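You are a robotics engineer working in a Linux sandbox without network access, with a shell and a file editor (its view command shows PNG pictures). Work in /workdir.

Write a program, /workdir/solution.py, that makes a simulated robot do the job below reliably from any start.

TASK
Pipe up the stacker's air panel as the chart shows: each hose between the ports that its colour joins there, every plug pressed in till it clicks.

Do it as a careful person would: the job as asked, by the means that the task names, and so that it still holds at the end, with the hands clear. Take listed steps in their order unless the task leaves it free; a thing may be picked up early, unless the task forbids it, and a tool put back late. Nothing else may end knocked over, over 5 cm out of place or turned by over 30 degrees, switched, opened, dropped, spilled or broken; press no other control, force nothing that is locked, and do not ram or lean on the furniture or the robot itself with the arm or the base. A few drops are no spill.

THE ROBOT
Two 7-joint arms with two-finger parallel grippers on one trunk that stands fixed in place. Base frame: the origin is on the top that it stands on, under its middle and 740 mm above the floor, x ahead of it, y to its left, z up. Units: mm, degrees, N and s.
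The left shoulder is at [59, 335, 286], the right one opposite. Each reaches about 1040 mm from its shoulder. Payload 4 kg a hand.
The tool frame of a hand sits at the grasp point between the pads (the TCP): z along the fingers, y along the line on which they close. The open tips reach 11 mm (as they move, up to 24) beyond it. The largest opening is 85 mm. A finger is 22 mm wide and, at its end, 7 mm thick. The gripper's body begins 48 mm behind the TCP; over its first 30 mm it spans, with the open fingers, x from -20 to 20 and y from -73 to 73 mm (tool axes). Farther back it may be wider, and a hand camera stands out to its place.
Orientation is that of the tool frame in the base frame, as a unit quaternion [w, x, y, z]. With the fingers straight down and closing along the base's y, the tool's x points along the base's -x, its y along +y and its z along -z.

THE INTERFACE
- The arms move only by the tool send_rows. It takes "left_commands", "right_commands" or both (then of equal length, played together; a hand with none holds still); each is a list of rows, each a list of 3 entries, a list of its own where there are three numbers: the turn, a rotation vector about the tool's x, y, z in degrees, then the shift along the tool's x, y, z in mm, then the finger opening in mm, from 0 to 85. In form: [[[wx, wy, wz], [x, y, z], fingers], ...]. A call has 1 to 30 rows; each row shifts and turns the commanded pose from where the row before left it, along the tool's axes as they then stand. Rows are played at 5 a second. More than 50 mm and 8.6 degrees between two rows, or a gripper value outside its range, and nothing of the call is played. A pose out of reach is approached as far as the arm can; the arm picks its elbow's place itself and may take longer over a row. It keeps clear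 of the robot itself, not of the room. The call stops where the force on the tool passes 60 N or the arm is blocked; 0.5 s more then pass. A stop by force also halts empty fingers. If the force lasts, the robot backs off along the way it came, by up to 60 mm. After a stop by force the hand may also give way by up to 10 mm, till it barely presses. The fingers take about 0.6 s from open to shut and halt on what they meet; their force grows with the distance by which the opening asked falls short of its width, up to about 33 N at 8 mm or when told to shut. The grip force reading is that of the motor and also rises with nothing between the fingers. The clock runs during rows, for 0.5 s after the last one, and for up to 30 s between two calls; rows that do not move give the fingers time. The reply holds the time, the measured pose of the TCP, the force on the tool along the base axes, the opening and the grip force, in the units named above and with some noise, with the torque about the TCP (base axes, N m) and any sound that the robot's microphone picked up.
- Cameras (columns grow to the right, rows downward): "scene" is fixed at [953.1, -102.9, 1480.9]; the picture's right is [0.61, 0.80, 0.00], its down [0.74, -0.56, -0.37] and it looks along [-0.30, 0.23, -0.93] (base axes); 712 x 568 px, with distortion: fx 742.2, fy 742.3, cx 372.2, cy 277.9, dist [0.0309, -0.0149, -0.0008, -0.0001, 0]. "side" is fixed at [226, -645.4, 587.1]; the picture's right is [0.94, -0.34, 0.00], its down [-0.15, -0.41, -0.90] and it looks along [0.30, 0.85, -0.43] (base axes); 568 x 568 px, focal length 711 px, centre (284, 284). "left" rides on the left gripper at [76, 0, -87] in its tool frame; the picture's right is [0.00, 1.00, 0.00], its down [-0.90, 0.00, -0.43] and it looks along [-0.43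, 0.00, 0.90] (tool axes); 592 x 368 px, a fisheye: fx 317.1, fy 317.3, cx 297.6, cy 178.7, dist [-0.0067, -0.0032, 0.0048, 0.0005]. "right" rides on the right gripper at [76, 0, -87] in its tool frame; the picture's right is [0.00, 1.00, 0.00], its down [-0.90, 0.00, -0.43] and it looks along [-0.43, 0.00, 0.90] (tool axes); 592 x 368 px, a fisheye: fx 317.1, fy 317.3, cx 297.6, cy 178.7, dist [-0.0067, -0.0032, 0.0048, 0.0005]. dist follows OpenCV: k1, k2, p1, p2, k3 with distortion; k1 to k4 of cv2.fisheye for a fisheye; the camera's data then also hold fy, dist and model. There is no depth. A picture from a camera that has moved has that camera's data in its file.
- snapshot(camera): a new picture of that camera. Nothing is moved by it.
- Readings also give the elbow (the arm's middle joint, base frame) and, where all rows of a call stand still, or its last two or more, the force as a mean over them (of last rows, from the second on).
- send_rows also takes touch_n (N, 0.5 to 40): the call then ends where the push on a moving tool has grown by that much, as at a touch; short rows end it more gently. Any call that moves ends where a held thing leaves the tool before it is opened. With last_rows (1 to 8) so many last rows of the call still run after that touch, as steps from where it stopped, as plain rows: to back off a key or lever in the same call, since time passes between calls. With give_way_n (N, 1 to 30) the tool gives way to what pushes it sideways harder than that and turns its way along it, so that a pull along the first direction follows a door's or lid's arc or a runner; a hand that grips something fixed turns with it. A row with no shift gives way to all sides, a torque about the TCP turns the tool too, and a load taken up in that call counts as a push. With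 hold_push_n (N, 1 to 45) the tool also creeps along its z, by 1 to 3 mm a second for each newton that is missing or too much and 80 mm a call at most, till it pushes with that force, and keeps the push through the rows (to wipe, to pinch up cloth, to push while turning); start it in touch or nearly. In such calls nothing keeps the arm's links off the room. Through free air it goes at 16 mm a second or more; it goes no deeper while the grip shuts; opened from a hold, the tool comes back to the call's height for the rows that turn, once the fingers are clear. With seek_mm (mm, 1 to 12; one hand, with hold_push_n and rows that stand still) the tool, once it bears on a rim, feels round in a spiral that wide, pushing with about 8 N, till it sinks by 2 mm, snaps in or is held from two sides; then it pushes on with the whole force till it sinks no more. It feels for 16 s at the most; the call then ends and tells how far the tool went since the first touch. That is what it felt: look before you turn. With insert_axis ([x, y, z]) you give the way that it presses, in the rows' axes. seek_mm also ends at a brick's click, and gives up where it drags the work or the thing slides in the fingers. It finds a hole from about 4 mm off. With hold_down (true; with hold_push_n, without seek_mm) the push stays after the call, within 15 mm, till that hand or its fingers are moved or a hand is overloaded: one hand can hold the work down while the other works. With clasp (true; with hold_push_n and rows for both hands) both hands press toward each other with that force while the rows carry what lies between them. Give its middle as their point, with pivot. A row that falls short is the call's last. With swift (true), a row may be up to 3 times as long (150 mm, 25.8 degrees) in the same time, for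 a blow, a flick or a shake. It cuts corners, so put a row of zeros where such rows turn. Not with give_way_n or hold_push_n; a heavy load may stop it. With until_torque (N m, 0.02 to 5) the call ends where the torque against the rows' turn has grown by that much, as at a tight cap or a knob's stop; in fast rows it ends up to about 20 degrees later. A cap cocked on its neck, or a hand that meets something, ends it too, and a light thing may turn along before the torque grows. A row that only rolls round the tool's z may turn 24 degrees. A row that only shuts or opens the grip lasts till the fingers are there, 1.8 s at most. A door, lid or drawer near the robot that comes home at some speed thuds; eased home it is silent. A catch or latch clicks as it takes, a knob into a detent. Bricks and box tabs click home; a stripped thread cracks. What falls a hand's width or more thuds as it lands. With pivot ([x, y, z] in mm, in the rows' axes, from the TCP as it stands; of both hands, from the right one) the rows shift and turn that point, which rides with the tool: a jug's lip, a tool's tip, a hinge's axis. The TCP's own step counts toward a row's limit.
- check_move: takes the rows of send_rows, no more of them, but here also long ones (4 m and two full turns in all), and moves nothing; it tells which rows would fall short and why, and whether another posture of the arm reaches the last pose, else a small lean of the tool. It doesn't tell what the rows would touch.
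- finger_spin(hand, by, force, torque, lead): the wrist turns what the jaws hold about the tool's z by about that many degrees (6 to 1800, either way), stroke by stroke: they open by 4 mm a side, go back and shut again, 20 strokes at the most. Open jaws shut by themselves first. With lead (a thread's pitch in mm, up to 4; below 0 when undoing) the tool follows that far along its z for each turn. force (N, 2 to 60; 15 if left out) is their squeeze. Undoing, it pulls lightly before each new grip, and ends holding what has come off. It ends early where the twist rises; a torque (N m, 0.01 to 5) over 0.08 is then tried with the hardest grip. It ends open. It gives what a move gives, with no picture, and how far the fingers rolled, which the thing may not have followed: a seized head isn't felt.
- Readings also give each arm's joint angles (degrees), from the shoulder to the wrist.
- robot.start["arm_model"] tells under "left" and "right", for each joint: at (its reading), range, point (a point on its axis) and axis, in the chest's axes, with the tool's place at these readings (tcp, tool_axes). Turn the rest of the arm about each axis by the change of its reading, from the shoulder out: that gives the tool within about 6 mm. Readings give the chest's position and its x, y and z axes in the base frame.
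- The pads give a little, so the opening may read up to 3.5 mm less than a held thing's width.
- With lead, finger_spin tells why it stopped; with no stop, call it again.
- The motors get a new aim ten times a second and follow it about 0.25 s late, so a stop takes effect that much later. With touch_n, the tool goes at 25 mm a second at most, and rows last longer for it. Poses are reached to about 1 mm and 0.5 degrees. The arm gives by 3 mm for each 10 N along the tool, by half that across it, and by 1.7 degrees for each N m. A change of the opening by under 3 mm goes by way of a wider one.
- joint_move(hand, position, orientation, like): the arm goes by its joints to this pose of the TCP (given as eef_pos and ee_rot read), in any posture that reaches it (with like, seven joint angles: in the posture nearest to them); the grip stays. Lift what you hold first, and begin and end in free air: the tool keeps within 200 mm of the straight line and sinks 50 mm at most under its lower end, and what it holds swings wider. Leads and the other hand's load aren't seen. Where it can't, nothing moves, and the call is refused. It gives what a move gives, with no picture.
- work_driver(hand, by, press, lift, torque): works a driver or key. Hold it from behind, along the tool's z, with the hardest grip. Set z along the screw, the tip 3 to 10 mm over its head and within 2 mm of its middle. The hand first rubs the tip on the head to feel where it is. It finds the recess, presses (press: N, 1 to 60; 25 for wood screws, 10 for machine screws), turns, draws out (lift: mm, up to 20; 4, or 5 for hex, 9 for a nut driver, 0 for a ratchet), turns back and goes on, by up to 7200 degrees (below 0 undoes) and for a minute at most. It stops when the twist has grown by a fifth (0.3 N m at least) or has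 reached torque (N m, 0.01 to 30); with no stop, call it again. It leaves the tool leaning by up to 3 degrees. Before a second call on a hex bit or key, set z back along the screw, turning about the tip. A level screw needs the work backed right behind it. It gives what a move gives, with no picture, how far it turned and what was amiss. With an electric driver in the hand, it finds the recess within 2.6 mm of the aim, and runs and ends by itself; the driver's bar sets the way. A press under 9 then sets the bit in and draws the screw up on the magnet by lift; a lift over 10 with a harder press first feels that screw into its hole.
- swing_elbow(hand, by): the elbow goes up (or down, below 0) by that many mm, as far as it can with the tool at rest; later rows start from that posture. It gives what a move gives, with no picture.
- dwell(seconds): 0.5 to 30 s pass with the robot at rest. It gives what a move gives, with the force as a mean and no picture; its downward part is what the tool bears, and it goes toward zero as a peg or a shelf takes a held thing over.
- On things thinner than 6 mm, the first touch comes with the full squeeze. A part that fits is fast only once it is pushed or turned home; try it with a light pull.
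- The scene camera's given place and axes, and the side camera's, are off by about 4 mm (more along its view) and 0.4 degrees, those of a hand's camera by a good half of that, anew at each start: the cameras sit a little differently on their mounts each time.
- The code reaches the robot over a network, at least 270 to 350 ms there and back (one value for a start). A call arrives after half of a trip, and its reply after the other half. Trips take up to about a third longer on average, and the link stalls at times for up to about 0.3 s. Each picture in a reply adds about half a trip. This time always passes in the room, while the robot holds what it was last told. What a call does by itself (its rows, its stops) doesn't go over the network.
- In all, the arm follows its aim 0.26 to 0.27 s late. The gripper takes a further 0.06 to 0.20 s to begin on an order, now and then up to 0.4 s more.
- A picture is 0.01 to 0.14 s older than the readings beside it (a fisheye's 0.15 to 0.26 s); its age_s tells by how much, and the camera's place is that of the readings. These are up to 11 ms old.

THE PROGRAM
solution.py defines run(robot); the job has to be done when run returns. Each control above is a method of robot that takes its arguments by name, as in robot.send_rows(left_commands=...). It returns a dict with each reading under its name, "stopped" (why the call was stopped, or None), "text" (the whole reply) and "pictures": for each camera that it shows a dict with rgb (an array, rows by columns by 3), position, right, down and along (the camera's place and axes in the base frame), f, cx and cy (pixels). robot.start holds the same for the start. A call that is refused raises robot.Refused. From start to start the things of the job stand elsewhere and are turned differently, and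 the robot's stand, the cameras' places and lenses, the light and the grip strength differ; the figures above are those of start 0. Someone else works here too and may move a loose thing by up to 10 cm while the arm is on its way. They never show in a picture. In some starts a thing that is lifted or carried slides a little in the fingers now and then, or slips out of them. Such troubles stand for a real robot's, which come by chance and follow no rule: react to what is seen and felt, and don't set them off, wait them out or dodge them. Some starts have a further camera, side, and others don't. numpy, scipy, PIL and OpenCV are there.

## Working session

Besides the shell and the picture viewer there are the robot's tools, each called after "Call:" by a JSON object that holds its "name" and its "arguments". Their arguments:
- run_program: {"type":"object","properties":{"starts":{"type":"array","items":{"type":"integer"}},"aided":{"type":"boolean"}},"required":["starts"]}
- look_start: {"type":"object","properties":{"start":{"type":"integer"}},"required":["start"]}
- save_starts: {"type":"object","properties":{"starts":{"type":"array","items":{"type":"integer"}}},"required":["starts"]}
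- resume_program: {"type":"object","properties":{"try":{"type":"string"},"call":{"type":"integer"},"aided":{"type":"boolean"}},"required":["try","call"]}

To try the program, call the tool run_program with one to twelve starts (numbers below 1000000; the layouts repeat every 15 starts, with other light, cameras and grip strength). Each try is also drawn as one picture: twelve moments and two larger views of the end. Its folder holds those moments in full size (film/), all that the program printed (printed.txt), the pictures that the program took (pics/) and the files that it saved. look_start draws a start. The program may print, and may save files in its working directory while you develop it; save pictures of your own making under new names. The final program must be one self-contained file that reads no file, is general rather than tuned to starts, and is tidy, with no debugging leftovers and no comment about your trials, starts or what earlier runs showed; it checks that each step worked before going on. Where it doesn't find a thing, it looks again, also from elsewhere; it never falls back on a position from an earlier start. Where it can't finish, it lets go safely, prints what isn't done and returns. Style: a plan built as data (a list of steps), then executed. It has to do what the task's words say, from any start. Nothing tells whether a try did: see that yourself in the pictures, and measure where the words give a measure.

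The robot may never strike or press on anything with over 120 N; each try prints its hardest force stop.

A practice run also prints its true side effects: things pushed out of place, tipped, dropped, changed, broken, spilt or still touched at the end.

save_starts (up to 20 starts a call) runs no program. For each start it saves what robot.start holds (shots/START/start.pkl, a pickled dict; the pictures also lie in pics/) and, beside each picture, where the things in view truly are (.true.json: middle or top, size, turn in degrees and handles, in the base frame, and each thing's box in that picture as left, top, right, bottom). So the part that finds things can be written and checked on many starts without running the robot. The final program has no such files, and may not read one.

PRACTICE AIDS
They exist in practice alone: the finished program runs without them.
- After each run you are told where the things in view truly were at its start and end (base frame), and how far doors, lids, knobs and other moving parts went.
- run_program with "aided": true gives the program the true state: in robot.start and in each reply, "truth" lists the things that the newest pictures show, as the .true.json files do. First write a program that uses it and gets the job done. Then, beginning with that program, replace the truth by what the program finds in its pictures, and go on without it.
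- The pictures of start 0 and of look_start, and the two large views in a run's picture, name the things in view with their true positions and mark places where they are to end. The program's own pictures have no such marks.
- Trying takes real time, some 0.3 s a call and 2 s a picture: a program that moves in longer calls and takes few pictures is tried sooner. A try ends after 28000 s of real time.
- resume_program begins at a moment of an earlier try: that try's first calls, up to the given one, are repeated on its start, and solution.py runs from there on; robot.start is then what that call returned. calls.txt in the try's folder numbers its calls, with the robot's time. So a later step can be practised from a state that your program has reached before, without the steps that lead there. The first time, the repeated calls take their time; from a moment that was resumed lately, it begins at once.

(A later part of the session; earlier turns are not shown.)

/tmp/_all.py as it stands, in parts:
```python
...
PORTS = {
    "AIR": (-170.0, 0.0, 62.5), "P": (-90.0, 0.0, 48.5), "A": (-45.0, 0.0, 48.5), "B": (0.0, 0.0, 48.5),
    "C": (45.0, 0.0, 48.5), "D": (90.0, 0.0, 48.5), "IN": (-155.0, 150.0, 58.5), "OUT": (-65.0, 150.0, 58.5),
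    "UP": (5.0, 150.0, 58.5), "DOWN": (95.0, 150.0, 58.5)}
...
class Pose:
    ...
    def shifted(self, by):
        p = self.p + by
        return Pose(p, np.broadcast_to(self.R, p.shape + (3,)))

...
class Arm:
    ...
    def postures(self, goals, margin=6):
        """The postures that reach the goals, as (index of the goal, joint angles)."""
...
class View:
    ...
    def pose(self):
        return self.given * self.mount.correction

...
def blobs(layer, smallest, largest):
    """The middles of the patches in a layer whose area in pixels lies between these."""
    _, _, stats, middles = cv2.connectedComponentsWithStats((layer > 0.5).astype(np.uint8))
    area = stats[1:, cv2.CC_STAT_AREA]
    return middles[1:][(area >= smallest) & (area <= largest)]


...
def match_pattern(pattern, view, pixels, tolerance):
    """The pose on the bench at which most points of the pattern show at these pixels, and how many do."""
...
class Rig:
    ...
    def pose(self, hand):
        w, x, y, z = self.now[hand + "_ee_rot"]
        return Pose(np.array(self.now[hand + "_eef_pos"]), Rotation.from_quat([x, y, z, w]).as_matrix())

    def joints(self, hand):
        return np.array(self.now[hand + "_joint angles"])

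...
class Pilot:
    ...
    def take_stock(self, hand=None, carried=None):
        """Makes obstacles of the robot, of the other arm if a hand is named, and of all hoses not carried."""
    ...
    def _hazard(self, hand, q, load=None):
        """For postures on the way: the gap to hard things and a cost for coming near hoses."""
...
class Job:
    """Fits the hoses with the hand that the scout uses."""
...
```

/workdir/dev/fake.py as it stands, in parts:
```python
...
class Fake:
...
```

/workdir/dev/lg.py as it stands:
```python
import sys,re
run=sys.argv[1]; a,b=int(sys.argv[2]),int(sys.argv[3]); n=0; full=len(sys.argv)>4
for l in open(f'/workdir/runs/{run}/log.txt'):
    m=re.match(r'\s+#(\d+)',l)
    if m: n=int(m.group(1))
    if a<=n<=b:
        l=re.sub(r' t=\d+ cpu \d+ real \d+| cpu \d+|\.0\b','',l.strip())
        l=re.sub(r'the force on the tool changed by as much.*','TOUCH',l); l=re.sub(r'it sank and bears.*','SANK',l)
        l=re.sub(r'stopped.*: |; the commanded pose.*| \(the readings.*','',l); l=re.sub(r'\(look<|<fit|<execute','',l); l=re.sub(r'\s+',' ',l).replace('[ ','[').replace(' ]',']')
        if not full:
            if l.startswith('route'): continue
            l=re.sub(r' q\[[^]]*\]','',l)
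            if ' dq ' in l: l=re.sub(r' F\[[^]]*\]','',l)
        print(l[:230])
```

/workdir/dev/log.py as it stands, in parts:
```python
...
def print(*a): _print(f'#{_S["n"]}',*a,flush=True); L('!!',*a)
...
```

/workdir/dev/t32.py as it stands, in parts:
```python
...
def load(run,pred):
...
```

Call:
{"name": "run_program", "arguments": {"starts": [82,85,86,89,83,80,77,87,75,79,76,78], "aided": true}}

```text
start 82: the program crashed; ended at 2 s after 3 calls; force stops 0; side effects: none; picture: runs/016_start82/film.png
truly, at the start (base frame, mm): blue air hose middle [414.0, -24.0, 4.0]; blue hose plug middle [527.0, 9.0, 8.0], turned 118.0 degrees; blue hose plug middle [505.0, 52.0, 8.0], turned 118.0 degrees; green air hose middle [263.0, 53.0, 4.0]; green hose plug middle [376.0, 88.0, 8.0], turned 119.0 degrees; green hose plug middle [353.0, 130.0, 8.0], turned 119.0 degrees; yellow air hose middle [216.0, 195.0, 4.0]; yellow hose plug middle [294.0, 284.0, 8.0], turned 151.0 degrees; yellow hose plug middle [252.0, 307.0, 8.0], turned 150.0 degrees; red air hose middle [920.0, 495.0, 4.0]; red hose plug middle [864.0, 391.0, 8.0], turned 140.0 degrees; red hose plug middle [827.0, 422.0, 8.0], turned 140.0 degrees; black air hose middle [782.0, 621.0, 4.0]; black hose plug middle [690.0, 546.0, 8.0], turned 118.0 degrees; black hose plug middle [668.0, 588.0, 8.0], turned 118.0 degrees; hose chart middle [404.0, 581.0, 133.0], turned 43.0 degrees
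truly, at the end (base frame, mm): blue air hose middle [414.0, -24.0, 4.0]; blue hose plug middle [527.0, 9.0, 8.0], turned 118.0 degrees; blue hose plug middle [505.0, 52.0, 8.0], turned 118.0 degrees; green air hose middle [263.0, 53.0, 4.0]; green hose plug middle [376.0, 88.0, 8.0], turned 119.0 degrees; green hose plug middle [353.0, 130.0, 8.0], turned 119.0 degrees; yellow air hose middle [216.0, 195.0, 4.0]; yellow hose plug middle [294.0, 284.0, 8.0], turned 151.0 degrees; yellow hose plug middle [252.0, 307.0, 8.0], turned 150.0 degrees; red air hose middle [920.0, 495.0, 4.0]; red hose plug middle [864.0, 391.0, 8.0], turned 140.0 degrees; red hose plug middle [827.0, 422.0, 8.0], turned 140.0 degrees; black air hose middle [782.0, 621.0, 4.0]; black hose plug middle [690.0, 546.0, 8.0], turned 118.0 degrees; black hose plug middle [668.0, 588.0, 8.0], turned 118.0 degrees; hose chart middle [404.0, 581.0, 133.0], turned 43.0 degrees
#1 find the panel: the left arm can't get there
#2 find the panel: the left arm can't get there
#3 find the panel: the left arm can't get there
#3 Not done: no hose is fitted, as the robot couldn't find the panel.
Traceback (most recent call last):
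  File "solution.py", line 2906, in run
    pickle.dump(dict(ports={p:j.room.port(p) for p in PORTS},sway={c:h.path for c,h in j.room.hoses.items()}),open('end.pkl','wb'))
                              ~~~~~~~~~~~^^^
  File "solution.py", line 596, in port
    return self.panel.points(PORTS[name])
           ^^^^^^^^^^^^^^^^^
AttributeError: 'NoneType' object has no attribute 'points'

start 85: the program ran to its end; ended at 1456 s after 421 calls; force stops 0; side effects: none; picture: runs/016_start85/film.png
truly, at the start (base frame, mm): blue air hose middle [503.0, -75.0, 3.0]; blue hose plug middle [543.0, 37.0, 8.0], turned 172.0 degrees; blue hose plug middle [495.0, 43.0, 8.0], turned 172.0 degrees; green air hose middle [341.0, 86.0, 4.0]; green hose plug middle [448.0, 137.0, 8.0], turned 127.0 degrees; green hose plug middle [419.0, 175.0, 8.0], turned 127.0 degrees; yellow air hose middle [253.0, 214.0, 4.0]; yellow hose plug middle [327.0, 307.0, 8.0], turned 154.0 degrees; yellow hose plug middle [284.0, 328.0, 8.0], turned 153.0 degrees; red air hose middle [854.0, 577.0, 4.0]; red hose plug middle [847.0, 459.0, 8.0], turned 165.0 degrees; red hose plug middle [800.0, 472.0, 8.0], turned 165.0 degrees; black air hose middle [756.0, 694.0, 4.0]; black hose plug middle [734.0, 578.0, 8.0], turned 158.0 degrees; black hose plug middle [690.0, 596.0, 8.0], turned 158.0 degrees; hose chart middle [393.0, 594.0, 133.0], turned 51.0 degrees
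truly, at the end (base frame, mm): blue air hose middle [573.0, 231.0, 181.0]; blue hose plug middle [594.0, 255.0, 60.0], turned -68.0 degrees; blue hose plug middle [537.0, 199.0, 73.0], turned -111.0 degrees; green air hose middle [575.0, 336.0, 174.0]; green hose plug middle [506.0, 378.0, 69.0], turned -58.0 degrees; green hose plug middle [625.0, 287.0, 59.0], turned 22.0 degrees; yellow air hose middle [552.0, 323.0, 168.0]; yellow hose plug middle [442.0, 315.0, 69.0], turned -16.0 degrees; yellow hose plug middle [657.0, 318.0, 59.0], turned -2.0 degrees; red air hose middle [659.0, 420.0, 174.0]; red hose plug middle [689.0, 351.0, 59.0], turned 129.0 degrees; red hose plug middle [618.0, 492.0, 69.0], turned 155.0 degrees; black air hose middle [641.0, 394.0, 170.0]; black hose plug middle [721.0, 383.0, 59.0], turned 55.0 degrees; black hose plug middle [555.0, 428.0, 69.0], turned 172.0 degrees; hose chart middle [393.0, 594.0, 133.0], turned 51.0 degrees
truly, parts that move: stapler arm turns from 0 (shut) to 9 (open) degrees: -0 at the start, -0 to -0 on the way, -0 at the end
#128 fit the red hose: the other end of the red hose doesn't hang free
#310 fit the green hose: the fingers met something on their way to the green plug
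#324 fit the green hose: the fingers met something on their way to the green plug
#421 All hoses are in.
real 2936 s, cpu 483 s

start 86: the program ran to its end; ended at 1349 s after 384 calls; force stops 0; side effects: none; picture: runs/016_start86/film.png
truly, at the start (base frame, mm): blue air hose middle [379.0, 30.0, 4.0]; blue hose plug middle [496.0, 43.0, 8.0], turned 108.0 degrees; blue hose plug middle [482.0, 89.0, 8.0], turned 108.0 degrees; green air hose middle [327.0, 54.0, 8.0]; green hose plug middle [416.0, 120.0, 10.0], turned -60.0 degrees; green hose plug middle [400.0, 143.0, 8.0], turned -34.0 degrees; yellow air hose middle [269.0, 177.0, 4.0]; yellow hose plug middle [339.0, 272.0, 8.0], turned 154.0 degrees; yellow hose plug middle [297.0, 293.0, 8.0], turned 156.0 degrees; red air hose middle [841.0, 650.0, 4.0]; red hose plug middle [837.0, 531.0, 8.0], turned 166.0 degrees; red hose plug middle [791.0, 543.0, 8.0], turned 167.0 degrees; black air hose middle [727.0, 713.0, 4.0]; black hose plug middle [652.0, 621.0, 8.0], turned 129.0 degrees; black hose plug middle [622.0, 658.0, 8.0], turned 129.0 degrees; hose chart middle [258.0, 553.0, 133.0], turned 46.0 degrees
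truly, at the end (base frame, mm): blue air hose middle [535.0, 274.0, 180.0]; blue hose plug middle [502.0, 234.0, 73.0], turned -25.0 degrees; blue hose plug middle [558.0, 291.0, 59.0], turned 24.0 degrees; green air hose middle [537.0, 382.0, 169.0]; green hose plug middle [470.0, 414.0, 69.0], turned -6.0 degrees; green hose plug middle [590.0, 323.0, 59.0], turned 114.0 degrees; yellow air hose middle [515.0, 359.0, 168.0]; yellow hose plug middle [406.0, 350.0, 69.0], turned -14.0 degrees; yellow hose plug middle [621.0, 355.0, 59.0], turned 0.0 degrees; red air hose middle [620.0, 456.0, 175.0]; red hose plug middle [653.0, 386.0, 59.0], turned 122.0 degrees; red hose plug middle [583.0, 528.0, 69.0], turned 145.0 degrees; black air hose middle [605.0, 436.0, 172.0]; black hose plug middle [685.0, 418.0, 59.0], turned 78.0 degrees; black hose plug middle [519.0, 464.0, 69.0], turned -167.0 degrees; hose chart middle [258.0, 553.0, 133.0], turned 46.0 degrees
#174 fit the green hose: the fingers met something on their way to the green plug
#233 fit the green hose: the fingers closed to 0 mm, not on the green plug
#384 All hoses are in.
real 2819 s, cpu 437 s

start 89: the program ran to its end; ended at 1427 s after 454 calls; force stops 0; side effects: none; picture: runs/016_start89/film.png
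truly, at the start (base frame, mm): blue air hose middle [309.0, 83.0, 6.0]; blue hose plug middle [312.0, 199.0, 8.0], turned -175.0 degrees; blue hose plug middle [342.0, 187.0, 9.0], turned 151.0 degrees; green air hose middle [268.0, 149.0, 7.0]; green hose plug middle [287.0, 268.0, 8.0], turned -178.0 degrees; green hose plug middle [236.0, 261.0, 8.0], turned -177.0 degrees; yellow air hose middle [206.0, 152.0, 7.0]; yellow hose plug middle [181.0, 264.0, 8.0], turned -156.0 degrees; yellow hose plug middle [149.0, 256.0, 8.0], turned -163.0 degrees; red air hose middle [342.0, 849.0, 4.0]; red hose plug middle [375.0, 736.0, 8.0], turned -175.0 degrees; red hose plug middle [327.0, 732.0, 8.0], turned -175.0 degrees; black air hose middle [256.0, 887.0, 4.0]; black hose plug middle [275.0, 770.0, 8.0], turned 178.0 degrees; black hose plug middle [228.0, 772.0, 8.0], turned 178.0 degrees; hose chart middle [-101.0, 610.0, 133.0], turned 86.0 degrees
truly, at the end (base frame, mm): blue air hose middle [296.0, 416.0, 180.0]; blue hose plug middle [290.0, 450.0, 59.0], turned -90.0 degrees; blue hose plug middle [290.0, 370.0, 73.0], turned -152.0 degrees; green air hose middle [223.0, 434.0, 147.0]; green hose plug middle [290.0, 495.0, 59.0], turned 168.0 degrees; green hose plug middle [140.0, 475.0, 69.0], turned 159.0 degrees; yellow air hose middle [221.0, 358.0, 107.0]; yellow hose plug middle [161.0, 315.0, 20.0], turned 68.0 degrees; yellow hose plug middle [174.0, 307.0, 16.0], turned 77.0 degrees; red air hose middle [218.0, 602.0, 175.0]; red hose plug middle [141.0, 635.0, 69.0], turned 25.0 degrees; red hose plug middle [290.0, 585.0, 59.0], turned -35.0 degrees; black air hose middle [218.0, 577.0, 172.0]; black hose plug middle [140.0, 546.0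, 69.0], turned 23.0 degrees; black hose plug middle [290.0, 630.0, 59.0], turned -56.0 degrees; teal taster box front wall middle [385.0, -530.0, 2.0], turned to 0.0 degrees (shut 90.0, open 0.0)
truly, parts that move: teal taster box front wall turns from 90 (shut) to 0 (open) degrees: 0 at the start, 0 to 0 on the way, 0 at the end; stapler arm turns from 0 (shut) to 9 (open) degrees: -0 at the start, -0 to -0 on the way, -0 at the end
#113 fit the yellow hose: no loose yellow plug can be made out
#124 fit the blue hose: the right arm can't get there
#357 fit the yellow hose: no loose yellow plug can be made out
#404 fit the yellow hose: no loose yellow plug can be made out
#451 fit the yellow hose: no loose yellow plug can be made out
#454 Not done: fit the yellow hose
real 2713 s, cpu 430 s

start 83: the program ran to its end; ended at 1336 s after 397 calls; force stops 0; side effects: none; picture: runs/016_start83/film.png
truly, at the start (base frame, mm): blue air hose middle [402.0, -1.0, 4.0]; blue hose plug middle [515.0, 36.0, 8.0], turned 120.0 degrees; blue hose plug middle [491.0, 78.0, 8.0], turned 120.0 degrees; green air hose middle [323.0, 112.0, 7.0]; green hose plug middle [442.0, 121.0, 8.0], turned 105.0 degrees; green hose plug middle [426.0, 166.0, 8.0], turned 104.0 degrees; yellow air hose middle [270.0, 176.0, 6.0]; yellow hose plug middle [316.0, 284.0, 8.0], turned 166.0 degrees; yellow hose plug middle [283.0, 291.0, 8.0], turned 162.0 degrees; red air hose middle [946.0, 524.0, 4.0]; red hose plug middle [842.0, 468.0, 8.0], turned 107.0 degrees; red hose plug middle [829.0, 514.0, 8.0], turned 107.0 degrees; black air hose middle [741.0, 691.0, 4.0]; black hose plug middle [702.0, 578.0, 8.0], turned 149.0 degrees; black hose plug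 middle [661.0, 603.0, 8.0], turned 150.0 degrees; hose chart middle [433.0, 626.0, 133.0], turned 51.0 degrees
truly, at the end (base frame, mm): blue air hose middle [574.0, 232.0, 180.0]; blue hose plug middle [594.0, 256.0, 59.0], turned -79.0 degrees; blue hose plug middle [537.0, 199.0, 73.0], turned -119.0 degrees; green air hose middle [574.0, 334.0, 174.0]; green hose plug middle [505.0, 379.0, 69.0], turned -107.0 degrees; green hose plug middle [625.0, 287.0, 59.0], turned 1.0 degrees; yellow air hose middle [553.0, 325.0, 168.0]; yellow hose plug middle [442.0, 316.0, 69.0], turned -31.0 degrees; yellow hose plug middle [657.0, 319.0, 59.0], turned -11.0 degrees; red air hose middle [660.0, 421.0, 175.0]; red hose plug middle [689.0, 351.0, 60.0], turned 124.0 degrees; red hose plug middle [618.0, 492.0, 69.0], turned 140.0 degrees; black air hose middle [640.0, 397.0, 172.0]; black hose plug middle [720.0, 382.0, 59.0], turned 76.0 degrees; black hose plug middle [555.0, 428.0, 69.0], turned -166.0 degrees; hose chart middle [433.0, 626.0, 133.0], turned 51.0 degrees
#93 fit the red hose: the fingers met something on their way to the red plug
#103 fit the red hose: the fingers met something on their way to the red plug
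#111 fit the red hose: the fingers met something on their way to the red plug
#397 All hoses are in.
real 2721 s, cpu 460 s

start 80: the program ran to its end; ended at 1259 s after 372 calls; force stops 0; side effects: none; picture: runs/016_start80/film.png
truly, at the start (base frame, mm): blue air hose middle [369.0, 13.0, 6.0]; blue hose plug middle [488.0, 15.0, 8.0], turned 103.0 degrees; blue hose plug middle [472.0, 75.0, 8.0], turned 109.0 degrees; green air hose middle [351.0, 29.0, 10.0]; green hose plug middle [413.0, 124.0, 8.0], turned -39.0 degrees; green hose plug middle [383.0, 136.0, 9.0], turned -10.0 degrees; yellow air hose middle [260.0, 173.0, 4.0]; yellow hose plug middle [363.0, 231.0, 8.0], turned 131.0 degrees; yellow hose plug middle [332.0, 267.0, 8.0], turned 131.0 degrees; red air hose middle [923.0, 550.0, 4.0]; red hose plug middle [845.0, 461.0, 8.0], turned 127.0 degrees; red hose plug middle [816.0, 499.0, 8.0], turned 128.0 degrees; black air hose middle [842.0, 623.0, 4.0]; black hose plug middle [779.0, 523.0, 8.0], turned 136.0 degrees; black hose plug middle [744.0, 556.0, 8.0], turned 136.0 degrees; hose chart middle [349.0, 615.0, 133.0], turned 48.0 degrees
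truly, at the end (base frame, mm): blue air hose middle [573.0, 225.0, 180.0]; blue hose plug middle [593.0, 255.0, 59.0], turned 164.0 degrees; blue hose plug middle [537.0, 199.0, 73.0], turned -135.0 degrees; green air hose middle [570.0, 331.0, 175.0]; green hose plug middle [625.0, 287.0, 59.0], turned -177.0 degrees; green hose plug middle [505.0, 379.0, 69.0], turned 76.0 degrees; yellow air hose middle [548.0, 360.0, 144.0]; yellow hose plug middle [442.0, 315.0, 69.0], turned -10.0 degrees; yellow hose plug middle [656.0, 319.0, 59.0], turned -24.0 degrees; red air hose middle [660.0, 420.0, 173.0]; red hose plug middle [618.0, 492.0, 69.0], turned -170.0 degrees; red hose plug middle [689.0, 351.0, 59.0], turned -70.0 degrees; black air hose middle [642.0, 397.0, 171.0]; black hose plug middle [721.0, 383.0, 59.0], turned 91.0 degrees; black hose plug middle [555.0, 428.0, 69.0], turned 118.0 degrees; hose chart middle [349.0, 615.0, 133.0], turned 48.0 degrees
#234 fit the green hose: the fingers met something on their way to the green plug
#372 All hoses are in.
real 2578 s, cpu 375 s

start 77: the program ran to its end; ended at 945 s after 307 calls; force stops 0; side effects: none; picture: runs/016_start77/film.png
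truly, at the start (base frame, mm): blue air hose middle [387.0, 98.0, 4.0]; blue hose plug middle [385.0, 217.0, 8.0], turned -167.0 degrees; blue hose plug middle [338.0, 206.0, 8.0], turned -167.0 degrees; green air hose middle [220.0, 138.0, 4.0]; green hose plug middle [278.0, 241.0, 8.0], turned 163.0 degrees; green hose plug middle [232.0, 256.0, 8.0], turned 163.0 degrees; yellow air hose middle [100.0, 115.0, 4.0]; yellow hose plug middle [135.0, 229.0, 8.0], turned 175.0 degrees; yellow hose plug middle [87.0, 233.0, 8.0], turned 175.0 degrees; red air hose middle [271.0, 857.0, 4.0]; red hose plug middle [317.0, 748.0, 8.0], turned -169.0 degrees; red hose plug middle [269.0, 738.0, 8.0], turned -169.0 degrees; black air hose middle [120.0, 868.0, 4.0]; black hose plug middle [166.0, 760.0, 8.0], turned -168.0 degrees; black hose plug middle [119.0, 750.0, 8.0], turned -168.0 degrees; hose chart middle [-54.0, 632.0, 133.0], turned 92.0 degrees
truly, at the end (base frame, mm): blue air hose middle [285.0, 421.0, 180.0]; blue hose plug middle [290.0, 370.0, 73.0], turned 17.0 degrees; blue hose plug middle [290.0, 450.0, 59.0], turned 97.0 degrees; green air hose middle [218.0, 485.0, 176.0]; green hose plug middle [290.0, 495.0, 60.0], turned -168.0 degrees; green hose plug middle [140.0, 475.0, 69.0], turned 149.0 degrees; yellow air hose middle [202.0, 474.0, 164.0]; yellow hose plug middle [140.0, 385.0, 69.0], turned 72.0 degrees; yellow hose plug middle [290.0, 540.0, 60.0], turned 149.0 degrees; red air hose middle [217.0, 599.0, 175.0]; red hose plug middle [140.0, 635.0, 70.0], turned 26.0 degrees; red hose plug middle [290.0, 585.0, 60.0], turned -34.0 degrees; black air hose middle [219.0, 575.0, 170.0]; black hose plug middle [140.0, 545.0, 69.0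], turned 15.0 degrees; black hose plug middle [290.0, 630.0, 59.0], turned -94.0 degrees; teal taster box front wall middle [385.0, -530.0, 2.0], turned to 0.0 degrees (shut 90.0, open 0.0)
truly, parts that move: teal taster box front wall turns from 90 (shut) to 0 (open) degrees: 0 at the start, 0 to 0 on the way, 0 at the end
#307 All hoses are in.
real 1930 s, cpu 262 s

start 87: the program ran to its end; ended at 1297 s after 374 calls; force stops 0; side effects: none; picture: runs/016_start87/film.png
truly, at the start (base frame, mm): blue air hose middle [420.0, -17.0, 4.0]; blue hose plug middle [510.0, 59.0, 8.0], turned 142.0 degrees; blue hose plug middle [473.0, 89.0, 8.0], turned 141.0 degrees; green air hose middle [376.0, 71.0, 4.0]; green hose plug middle [457.0, 156.0, 8.0], turned 148.0 degrees; green hose plug middle [416.0, 182.0, 8.0], turned 148.0 degrees; yellow air hose middle [223.0, 198.0, 4.0]; yellow hose plug middle [306.0, 283.0, 8.0], turned 147.0 degrees; yellow hose plug middle [266.0, 309.0, 8.0], turned 147.0 degrees; red air hose middle [916.0, 582.0, 4.0]; red hose plug middle [876.0, 471.0, 8.0], turned 149.0 degrees; red hose plug middle [835.0, 496.0, 8.0], turned 149.0 degrees; black air hose middle [802.0, 643.0, 4.0]; black hose plug middle [713.0, 565.0, 8.0], turned 119.0 degrees; black hose plug middle [690.0, 606.0, 8.0], turned 120.0 degrees; hose chart middle [378.0, 582.0, 133.0], turned 46.0 degrees
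truly, at the end (base frame, mm): blue air hose middle [574.0, 230.0, 181.0]; blue hose plug middle [594.0, 255.0, 59.0], turned -89.0 degrees; blue hose plug middle [537.0, 199.0, 73.0], turned -149.0 degrees; green air hose middle [574.0, 336.0, 174.0]; green hose plug middle [505.0, 379.0, 69.0], turned -110.0 degrees; green hose plug middle [625.0, 287.0, 59.0], turned -4.0 degrees; yellow air hose middle [534.0, 365.0, 136.0]; yellow hose plug middle [441.0, 316.0, 70.0], turned -8.0 degrees; yellow hose plug middle [656.0, 319.0, 59.0], turned 88.0 degrees; red air hose middle [657.0, 418.0, 174.0]; red hose plug middle [618.0, 492.0, 69.0], turned -166.0 degrees; red hose plug middle [688.0, 351.0, 59.0], turned -64.0 degrees; black air hose middle [639.0, 397.0, 171.0]; black hose plug middle [720.0, 383.0, 59.0], turned 66.0 degrees; black hose plug middle [555.0, 428.0, 69.0], turned 171.0 degrees; hose chart middle [378.0, 582.0, 133.0], turned 46.0 degrees
#205 fit the yellow hose: the fingers closed to 0 mm, not on the yellow plug
#351 fit the blue hose: the blue plug isn't where it was
#374 All hoses are in.
real 2644 s, cpu 387 s

start 75: the program ran to its end; ended at 6054 s after 1438 calls; force stops 1, the hardest at 78 N; side effects: none; picture: runs/016_start75/film.png
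truly, at the start (base frame, mm): blue air hose middle [358.0, 30.0, 4.0]; blue hose plug middle [466.0, 79.0, 8.0], turned 126.0 degrees; blue hose plug middle [438.0, 117.0, 8.0], turned 126.0 degrees; green air hose middle [306.0, 76.0, 9.0]; green hose plug middle [396.0, 157.0, 8.0], turned 145.0 degrees; green hose plug middle [335.0, 192.0, 9.0], turned 152.0 degrees; yellow air hose middle [275.0, 169.0, 4.0]; yellow hose plug middle [329.0, 275.0, 8.0], turned 166.0 degrees; yellow hose plug middle [278.0, 288.0, 8.0], turned 164.0 degrees; red air hose middle [853.0, 561.0, 4.0]; red hose plug middle [798.0, 456.0, 8.0], turned 141.0 degrees; red hose plug middle [761.0, 486.0, 8.0], turned 141.0 degrees; black air hose middle [778.0, 703.0, 4.0]; black hose plug middle [762.0, 585.0, 8.0], turned 161.0 degrees; black hose plug middle [717.0, 601.0, 8.0], turned 161.0 degrees; hose chart middle [289.0, 521.0, 133.0], turned 47.0 degrees
truly, at the end (base frame, mm): blue air hose middle [561.0, 227.0, 155.0]; blue hose plug middle [502.0, 234.0, 75.0], turned -17.0 degrees; blue hose plug middle [558.0, 291.0, 61.0], turned 30.0 degrees; green air hose middle [551.0, 339.0, 120.0]; green hose plug middle [470.0, 415.0, 70.0], turned -71.0 degrees; green hose plug middle [589.0, 323.0, 59.0], turned 13.0 degrees; yellow air hose middle [516.0, 340.0, 167.0]; yellow hose plug middle [406.0, 351.0, 69.0], turned -13.0 degrees; yellow hose plug middle [621.0, 355.0, 60.0], turned 33.0 degrees; red air hose middle [596.0, 410.0, 68.0]; red hose plug middle [583.0, 527.0, 71.0], turned 10.0 degrees; red hose plug middle [653.0, 433.0, 40.0], turned 29.0 degrees; black air hose middle [617.0, 506.0, 116.0]; black hose plug middle [685.0, 419.0, 59.0], turned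 76.0 degrees; black hose plug middle [539.0, 441.0, 25.0], turned 135.0 degrees; hose chart middle [289.0, 521.0, 133.0], turned 47.0 degrees
#167 fit the black hose: the left arm was stopped on its way: stopped (left hand): the arm was blocked; the commanded pose is now the measured one
#178 fit the black hose: the fingers met something on their way to the black plug
#280 fit the black hose: no loose black plug can be made out
#522 fit the red hose: the red plug didn't click into C
#559 fit the red hose: the fingers closed to 0 mm, not on the red plug
#582 fit the red hose: the fingers closed to 0 mm, not on the red plug
#644 fit the red hose: carrying the red plug failed: stopped in row 5 (left hand): the held thing left the tool; the commanded pose is now the measured one
#790 fit the red hose: the red plug isn't in C
#807 fit the red hose: no red plug can be taken as it lies
#822 fit the black hose: the fingers met something on their way to the black plug
#886 fit the black hose: no loose black plug can be made out
#969 fit the red hose: the fingers met something on their way to the red plug
#993 fit the red hose: the fingers met something on their way to the red plug
#1012 fit the red hose: the fingers met something on their way to the red plug
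#1037 fit the red hose: the fingers met something on their way to the red plug
#1062 fit the red hose: the fingers met something on their way to the red plug
#1084 fit the red hose: the hand met something on its way to the red plug
#1109 fit the black hose: the black plug isn't in UP
#1181 fit the black hose: no loose black plug can be made out
#1202 fit the blue hose: the blue plug isn't where it was
#1214 fit the blue hose: the blue plug isn't where it was
#1332 fit the red hose: the left arm was stopped on its way: stopped (left hand): the arm was blocked; the commanded pose is now the measured one
#1374 fit the red hose: no red plug can be taken as it lies
#1432 fit the black hose: no loose black plug can be made out
#1438 Not done: fit the red hose; fit the black hose
real 9739 s, cpu 2506 s

start 79: the program ran to its end; ended at 1544 s after 462 calls; force stops 0; side effects: none; picture: runs/016_start79/film.png
truly, at the start (base frame, mm): blue air hose middle [435.0, 1.0, 4.0]; blue hose plug middle [542.0, 51.0, 8.0], turned 127.0 degrees; blue hose plug middle [513.0, 90.0, 8.0], turned 127.0 degrees; green air hose middle [326.0, 112.0, 4.0]; green hose plug middle [437.0, 152.0, 8.0], turned 122.0 degrees; green hose plug middle [411.0, 193.0, 8.0], turned 122.0 degrees; yellow air hose middle [233.0, 208.0, 4.0]; yellow hose plug middle [344.0, 247.0, 8.0], turned 121.0 degrees; yellow hose plug middle [320.0, 288.0, 8.0], turned 121.0 degrees; red air hose middle [889.0, 554.0, 7.0]; red hose plug middle [811.0, 467.0, 8.0], turned -32.0 degrees; red hose plug middle [836.0, 450.0, 8.0], turned -39.0 degrees; black air hose middle [706.0, 660.0, 7.0]; black hose plug middle [758.0, 561.0, 8.0], turned 34.0 degrees; black hose plug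 middle [710.0, 546.0, 9.0], turned -4.0 degrees; hose chart middle [447.0, 603.0, 133.0], turned 39.0 degrees
truly, at the end (base frame, mm): blue air hose middle [571.0, 239.0, 180.0]; blue hose plug middle [537.0, 199.0, 73.0], turned -45.0 degrees; blue hose plug middle [594.0, 255.0, 59.0], turned 22.0 degrees; green air hose middle [574.0, 336.0, 174.0]; green hose plug middle [505.0, 379.0, 69.0], turned -73.0 degrees; green hose plug middle [625.0, 287.0, 59.0], turned 11.0 degrees; yellow air hose middle [551.0, 326.0, 166.0]; yellow hose plug middle [657.0, 319.0, 59.0], turned -89.0 degrees; yellow hose plug middle [442.0, 315.0, 69.0], turned 153.0 degrees; red air hose middle [652.0, 415.0, 175.0]; red hose plug middle [618.0, 492.0, 69.0], turned -36.0 degrees; red hose plug middle [689.0, 351.0, 59.0], turned -65.0 degrees; black air hose middle [644.0, 430.0, 165.0]; black hose plug middle [721.0, 383.0, 59.0], turned -91.0 degrees; black hose plug middle [555.0, 429.0, 69.0], turned -114.0 degrees; hose chart middle [447.0, 603.0, 133.0], turned 39.0 degrees
#218 fit the yellow hose: the yellow plug didn't click into IN
#386 fit the blue hose: the blue plug didn't click into P
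#462 All hoses are in.
real 2887 s, cpu 462 s

start 76: the program ran to its end; ended at 1209 s after 343 calls; force stops 0; side effects: none; picture: runs/016_start76/film.png
truly, at the start (base frame, mm): blue air hose middle [340.0, 28.0, 4.0]; blue hose plug middle [452.0, 66.0, 8.0], turned 120.0 degrees; blue hose plug middle [428.0, 108.0, 8.0], turned 120.0 degrees; green air hose middle [292.0, 136.0, 4.0]; green hose plug middle [397.0, 190.0, 8.0], turned 129.0 degrees; green hose plug middle [366.0, 228.0, 8.0], turned 129.0 degrees; yellow air hose middle [258.0, 269.0, 4.0]; yellow hose plug middle [293.0, 382.0, 8.0], turned 174.0 degrees; yellow hose plug middle [246.0, 387.0, 8.0], turned 174.0 degrees; red air hose middle [942.0, 511.0, 4.0]; red hose plug middle [857.0, 429.0, 8.0], turned 122.0 degrees; red hose plug middle [831.0, 470.0, 8.0], turned 122.0 degrees; black air hose middle [773.0, 706.0, 4.0]; black hose plug middle [712.0, 605.0, 8.0], turned 137.0 degrees; black hose plug middle [677.0, 637.0, 8.0], turned 138.0 degrees; hose chart middle [430.0, 646.0, 133.0], turned 46.0 degrees
truly, at the end (base frame, mm): blue air hose middle [534.0, 273.0, 181.0]; blue hose plug middle [502.0, 234.0, 74.0], turned -13.0 degrees; blue hose plug middle [558.0, 291.0, 60.0], turned 34.0 degrees; green air hose middle [535.0, 376.0, 174.0]; green hose plug middle [470.0, 414.0, 69.0], turned -3.0 degrees; green hose plug middle [590.0, 323.0, 59.0], turned -1.0 degrees; yellow air hose middle [517.0, 353.0, 168.0]; yellow hose plug middle [406.0, 351.0, 69.0], turned -20.0 degrees; yellow hose plug middle [622.0, 354.0, 60.0], turned 13.0 degrees; red air hose middle [624.0, 458.0, 174.0]; red hose plug middle [654.0, 386.0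, 59.0], turned 149.0 degrees; red hose plug middle [583.0, 528.0, 69.0], turned 161.0 degrees; black air hose middle [605.0, 435.0, 173.0]; black hose plug middle [685.0, 418.0, 60.0], turned 74.0 degrees; black hose plug middle [519.0, 464.0, 69.0], turned -169.0 degrees; hose chart middle [430.0, 646.0, 133.0], turned 46.0 degrees
#273 fit the blue hose: the left arm was stopped on its way: stopped (left hand): the arm was blocked; the commanded pose is now the measured one
#279 fit the blue hose: the blue plug isn't where it was
#343 All hoses are in.
real 2573 s, cpu 416 s

start 78: the program ran to its end; ended at 1986 s after 439 calls; force stops 0; side effects: none; picture: runs/016_start78/film.png
truly, at the start (base frame, mm): blue air hose middle [338.0, 191.0, 4.0]; blue hose plug middle [418.0, 274.0, 8.0], turned 142.0 degrees; blue hose plug middle [380.0, 304.0, 8.0], turned 142.0 degrees; green air hose middle [243.0, 114.0, 4.0]; green hose plug middle [301.0, 216.0, 8.0], turned 162.0 degrees; green hose plug middle [256.0, 231.0, 8.0], turned 162.0 degrees; yellow air hose middle [86.0, 153.0, 4.0]; yellow hose plug middle [168.0, 239.0, 8.0], turned 148.0 degrees; yellow hose plug middle [127.0, 264.0, 8.0], turned 148.0 degrees; red air hose middle [430.0, 872.0, 4.0]; red hose plug middle [420.0, 754.0, 8.0], turned 164.0 degrees; red hose plug middle [374.0, 768.0, 8.0], turned 164.0 degrees; black air hose middle [124.0, 895.0, 4.0]; black hose plug middle [177.0, 790.0, 8.0], turned -165.0 degrees; black hose plug middle [131.0, 777.0, 8.0], turned -165.0 degrees; decaf pod middle [260.0, -200.0, 22.0], turned 103.0 degrees
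truly, at the end (base frame, mm): blue air hose middle [278.0, 414.0, 179.0]; blue hose plug middle [290.0, 370.0, 73.0], turned 22.0 degrees; blue hose plug middle [290.0, 450.0, 59.0], turned 57.0 degrees; green air hose middle [218.0, 483.0, 175.0]; green hose plug middle [290.0, 495.0, 59.0], turned -168.0 degrees; green hose plug middle [140.0, 475.0, 69.0], turned 151.0 degrees; yellow air hose middle [86.0, 153.0, 4.0]; yellow hose plug middle [168.0, 239.0, 8.0], turned 148.0 degrees; yellow hose plug middle [127.0, 264.0, 8.0], turned 148.0 degrees; red air hose middle [218.0, 602.0, 174.0]; red hose plug middle [140.0, 635.0, 69.0], turned 46.0 degrees; red hose plug middle [290.0, 585.0, 59.0], turned -17.0 degrees; black air hose middle [220.0, 575.0, 172.0]; black hose plug middle [140.0, 545.0, 69.0], turned 26.0 degrees; black hose plug middle [290.0, 630.0, 59.0], turned -44.0 degrees; teal taster box front wall middle [385.0, -530.0, 2.0], turned to 0.0 degrees (shut 90.0, open 0.0)
truly, parts that move: teal taster box front wall turns from 90 (shut) to 0 (open) degrees: 0 at the start, 0 to 0 on the way, 0 at the end
#73 fit the yellow hose: the right arm can't get there
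#78 fit the yellow hose: the right arm can't get there
#85 fit the yellow hose: the right arm can't get there
#92 fit the yellow hose: the right arm can't get there
#99 fit the yellow hose: the right arm can't get there
#104 fit the yellow hose: the right arm can't get there
#112 fit the blue hose: the right arm can't get there
#315 fit the yellow hose: the right arm can't get there
#320 fit the yellow hose: the right arm can't get there
#327 fit the yellow hose: the right arm can't get there
#332 fit the yellow hose: the right arm can't get there
#339 fit the yellow hose: the right arm can't get there
#346 fit the yellow hose: the right arm can't get there
#358 fit the yellow hose: the right arm can't get there
#365 fit the yellow hose: the right arm can't get there
#370 fit the yellow hose: the right arm can't get there
#377 fit the yellow hose: the right arm can't get there
#382 fit the yellow hose: the right arm can't get there
#389 fit the yellow hose: the right arm can't get there
#400 fit the yellow hose: the right arm can't get there
#407 fit the yellow hose: the right arm can't get there
#414 fit the yellow hose: the right arm can't get there
#419 fit the yellow hose: the right arm can't get there
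#426 fit the yellow hose: the right arm can't get there
#433 fit the yellow hose: the right arm can't get there
#439 Not done: fit the yellow hose
real 3580 s, cpu 1142 s
```

```bash
cd /workdir/dev; export OMP_NUM_THREADS=1 OPENBLAS_NUM_THREADS=1; cp -r src src_016; cat src/45_panel.py | sed -n 1,62p; python lg.py 016_start78 60 80 | cut -c1-200
```

```text
# ---------------------------------------------------------------- finding the panel and the chart

def match_pattern(pattern, view, pixels, tolerance):
    """The pose on the bench at which most points of the pattern show at these pixels, and how many do."""
    found = view.on_level(pixels[:60], pattern[:, 2, None, None])[..., :2] @ [1, 1j]
    flat = pattern[:, :2] @ [1, 1j]
    i, j, k, m = grid(*map(np.arange, (len(flat), len(flat), found.shape[1], found.shape[1])))
    want, have = flat[j] - flat[i], found[j, m] - found[i, k]
    fits = (i < j) & (np.abs(want) > 80) & (np.abs(np.abs(want) - np.abs(have)) < tolerance)
    if not fits.any():
        return None, 0
    rotor = np.exp(1j * np.angle(have[fits] / want[fits]))
    shift = found[i, k][fits] - rotor * flat[i[fits]]
    miss = np.abs((shift[:, None] + rotor[:, None] * flat)[..., None] - found)
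    miss = miss[np.maximum(0, 1 - (miss.min(-1) / tolerance) ** 2).sum(-1).argmax()]
    hit = miss.min(-1) < tolerance
    a, b = flat[hit], found[hit, miss.argmin(-1)[hit]]
    yaw = np.angle(np.vdot(a - a.mean(), b - b.mean()))
    shift = b.mean() - np.exp(1j * yaw) * a.mean()
    return level_pose(shift.real, shift.imag, np.degrees(yaw)), int(hit.sum())


def find_panel(view):
    """The panel's rough pose from the pattern of its brass ports, or None."""
    scale = view.f[0] / abs(view.pose.p[2] - 50)
    layer = cv2.morphologyEx(view.layer("brass"), cv2.MORPH_CLOSE, np.ones((3, 3), np.uint8))
    pixels = blobs(layer, 30 * scale ** 2, 700 * scale ** 2)
    pose, count = match_pattern(np.array(list(PORTS.values())), view, pixels, 9.0)
    return pose if count >= 7 else None


def chart_dots(offsets=(0, 0)):
    return (np.array(list(CHART_DOTS.values()))[:, None] + np.reshape(offsets, (-1, 2))) @ CHART_FACE + 2 * UP


def find_chart(view, distance):
    """The chart's pose from the pattern of its amber dots, or None."""
    pixels = peaks(view.layer("brass"), 6.0 * view.f[0] / distance, 0.15, 45)
    pose, count = match_pattern(chart_dots()[:, 0], view, pixels, 7.0)
    return pose if count >= 7 else None


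def read_chart(view, chart):
    """{port: colour} for the dots in plain view, from the colour of the line that leaves each."""
    radius, angle = grid(np.arange(11, 19, 2), np.arange(0, 360, 6))
    colours = {}
    for name, ring in zip(CHART_DOTS, chart_dots(radius[:, None] * heading(angle)[:, :2])):
        points = chart.points(ring)
        strength = {c: np.sort(view.sample(view.layer(c), points))[-10:].mean() for c in COLOURS}
        strength["black"] = min(strength["black"], 0.4)  # a dot's name is black too
        colour = max(strength, key=strength.get)
        if strength[colour] > 0.3 and view.shows(points).all():
            colours[name] = colour
    return colours


def find_mouth(view, guess, reach):
    """The pixel of a port's bore, as a pale or dark disc in a brass ring near the guess, or None."""
    step = 0.4
    offsets = np.arange(-reach - 8, reach + 8.01, step)
    points = guess + np.stack(np.meshgrid(offsets, offsets, [0.0]), -1)[:, :, 0]
    rgb = view.sample(view.rgb, points)
#60 l rows 7 touch=7 p[302.9 545.4 134.6] F[-0.6 0.3 -0.9] w31.8
#61 look left press_in<seat_second) true [([290, 495, 59], -168, 0), ([140, 475, 69], 151, 1)]
#62 look scene (scene<seat_second) true [([290, 495, 59], -168, 0), ([140, 475, 69], 151, 1)]
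== fit yellow 2
refresh
#63 l dq 3 p[377.2 283.1 367.1] w31.8
#64 l dq 1 p[144.1 143.7 74.9] w31.8
#65 look left look_at<look_anew) true [([168, 239, 8], 148, 90), ([127, 264, 8], 148, 90)]
refresh [124.5 261.1 8.2] ax[53 85 -1] m0.91 v2f err[-1.7 -1.6 0.2] tilt 90/90 | [165. 235.2 8.3] ax[53 85 0] m0.83 v2f err[-2.2 -2.6 0.3] tilt 90/90
#66 look scene (scene<follow<locate) true [([168, 239, 8], 148, 90), ([127, 264, 8], 148, 90)]
first_plug None
staging yellow right cost 34.2 tilt 15 plug [-303.4 123.5 8.3] x-from -32 grip [18.5 0. -4.5] back 0 top [0. 0. 318.5] -> [-303.1 33.5 8.] dir -15
#67 l dq 4 p[403.3 235. 417.2] w31.8
#68 l dq 0 p[306.5 682.9 399.1] w31.8
#69 r dq 1 p[595.9 -32.5 251.2] w85.2
#70 r dq 1 p[276.5 394.5 160.5] w85.2
#71 look right look_at<survey_ports) true [([168, 239, 8], 148, 90), ([127, 264, 8], 148, 90)]
#72 r dq 1 p[260.6 305. 228.7] w85.2
#73 look right look_at<survey_ports) true [([168, 239, 8], 148, 90), ([127, 264, 8], 148, 90)]
!! fit the yellow hose: the right arm can't get there
== fit yellow 2
refresh [168.9 236. 7.9] ax[52 85 -1] m0.95 v1f err[1.7 -1.7 -0.1] tilt 90/90 | [128.5 261. 7.9] ax[52 85 -1] m0.92 v1f err[2.3 -1.7 -0.1] tilt 90/90
#74 look scene (scene<follow<locate) true [([168, 239, 8], 148, 90), ([127, 264, 8], 148, 90)]
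first_plug None
staging yellow right cost 33.3 tilt 35 plug [-302.6 120.7 7.9] x-from -31 grip [18.6 0. -13.5] back 0 top [0. 0. 318.2] -> [-272.5 30.7 8.] dir 0
#75 r dq 1 p[261.1 340.6 277.3] w85.2
#76 look right look_at<survey_ports) true [([168, 239, 8], 148, 90), ([127, 264, 8], 148, 90)]
#77 r dq 3 p[301.3 301.3 209.8] w85.2
#78 look right look_at<survey_ports) true [([168, 239, 8], 148, 90), ([127, 264, 8], 148, 90)]
!! fit the yellow hose: the right arm can't get there
== fit yellow 2
refresh [126.2 263.1 8.] ax[53 85 0] m0.71 v1f err[-0. 0.4 0.] tilt 90/90 | [166.5 237.7 7.9] ax[54 84 0] m0.69 v1f err[-0.7 -0. -0.1] tilt 90/90
#79 r dq 1 p[169.3 225.5 79.4] w85.2
#80 look right look_at<look_anew) true [([168, 239, 8], 148, 90), ([127, 264, 8], 148, 90)]
refresh [127.9 262.2 7.7] ax[53 85 -1] m1.00 v2f err[1.7 -0.6 -0.3] tilt 90/90 | [168. 236.7 7.7] ax[53 84 -2] m0.88 v2f err[0.8 -1. -0.3] tilt 89/90
```

View /workdir/runs/016_start82/pics/001_scene.png

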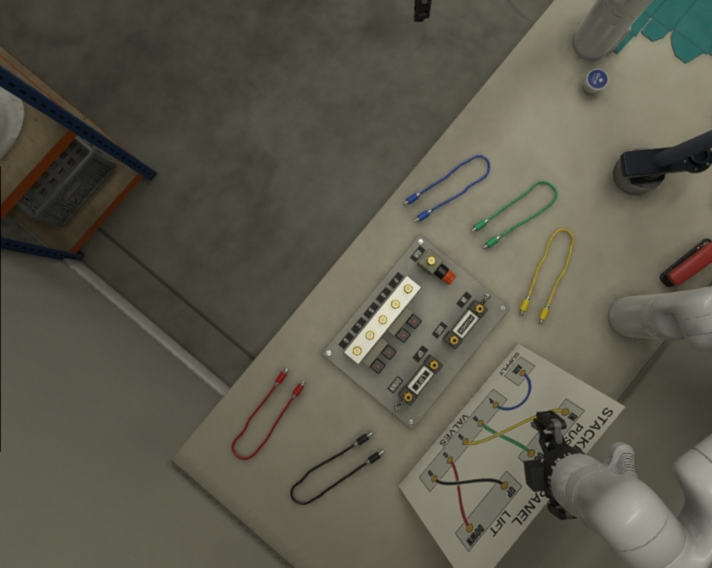

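```bash
cd /workdir/dev; export OMP_NUM_THREADS=1 OPENBLAS_NUM_THREADS=1; cat > p1.py <<'EOF'
from t32 import *
from fake import Fake
v=load('016_start82',lambda d:d['n']==1)[0]
scale = v.f[0] / abs(v.pose.p[2] - 50)
layer = cv2.morphologyEx(v.layer("brass"), cv2.MORPH_CLOSE, np.ones((3, 3), np.uint8))
px=blobs(layer, 30 * scale ** 2, 700 * scale ** 2); print(len(px),match_pattern(np.array(list(PORTS.values())), v, px, 9.0)[1])
print(v.raw[345:358,357]); print(v.layer('brass')[345:358,357]); print([p.round() for p in px if 330<p[0]<500 and 240<p[1]<420])
f=Fake(7); f.start={**f.start,**v.now}; f.now=f.start; j=Job(f); P=j.pilot; h='left'
P.take_stock(h); print(j.rig.home[h].p,j.rig.joints(h))
for aside in (0,-220,220):
    T=j.rig.home[h].shifted(np.array([[0, aside, 200], [-80, aside, 150]])); i,q=j.rig.arms[h].postures(T,10); print(aside,len(q),P._hazard(h,q)[0].max() if len(q) else None)
EOF
python p1.py; python - <<'EOF'
import re
for l in open('/workdir/runs/016_start78/log.txt'):
    if l.startswith(('order','staging','first_plug')): print(l[:170],end='')
    if l.startswith('!!'): break
EOF
```

```text
12 5
[[203 196 170]
 [161 149 109]
 [162 143  84]
 [212 192 125]
 [202 186 131]
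 [187 175 138]
 [185 175 140]
 [196 182 135]
 [207 188 128]
 [178 159 103]
 [174 161 123]
 [198 191 166]
 [202 197 177]]
[0.   0.03 0.38 0.24 0.11 0.   0.   0.01 0.16 0.24 0.   0.   0.  ]
[array([429., 263.]), array([478., 309.]), array([453., 339.]), array([433., 364.]), array([407., 396.])]
[392.5 521.1 347.9] [ -14.9    9.8   18.4   88.5   -3.1   82.2 -146.6]
0 0 None
-220 0 None
220 0 None
order [('green', 2), ('yellow', 2), ('blue', 2), ('black', 2), ('red', 2)] {}
first_plug green left cost 9.9 tilt 55 plug [-310.9   34.7    8. ] x-from -18 -> OUT from -30 bend -102.0 top 267 58deg
first_plug None
staging yellow right cost 34.2 tilt 15 plug [-303.4  123.5    8.3] x-from -32 grip [18.5  0.  -4.5] back 0 top [  0.    0.  318.5] -> [-303.1   33.5    8. ] dir -15
```

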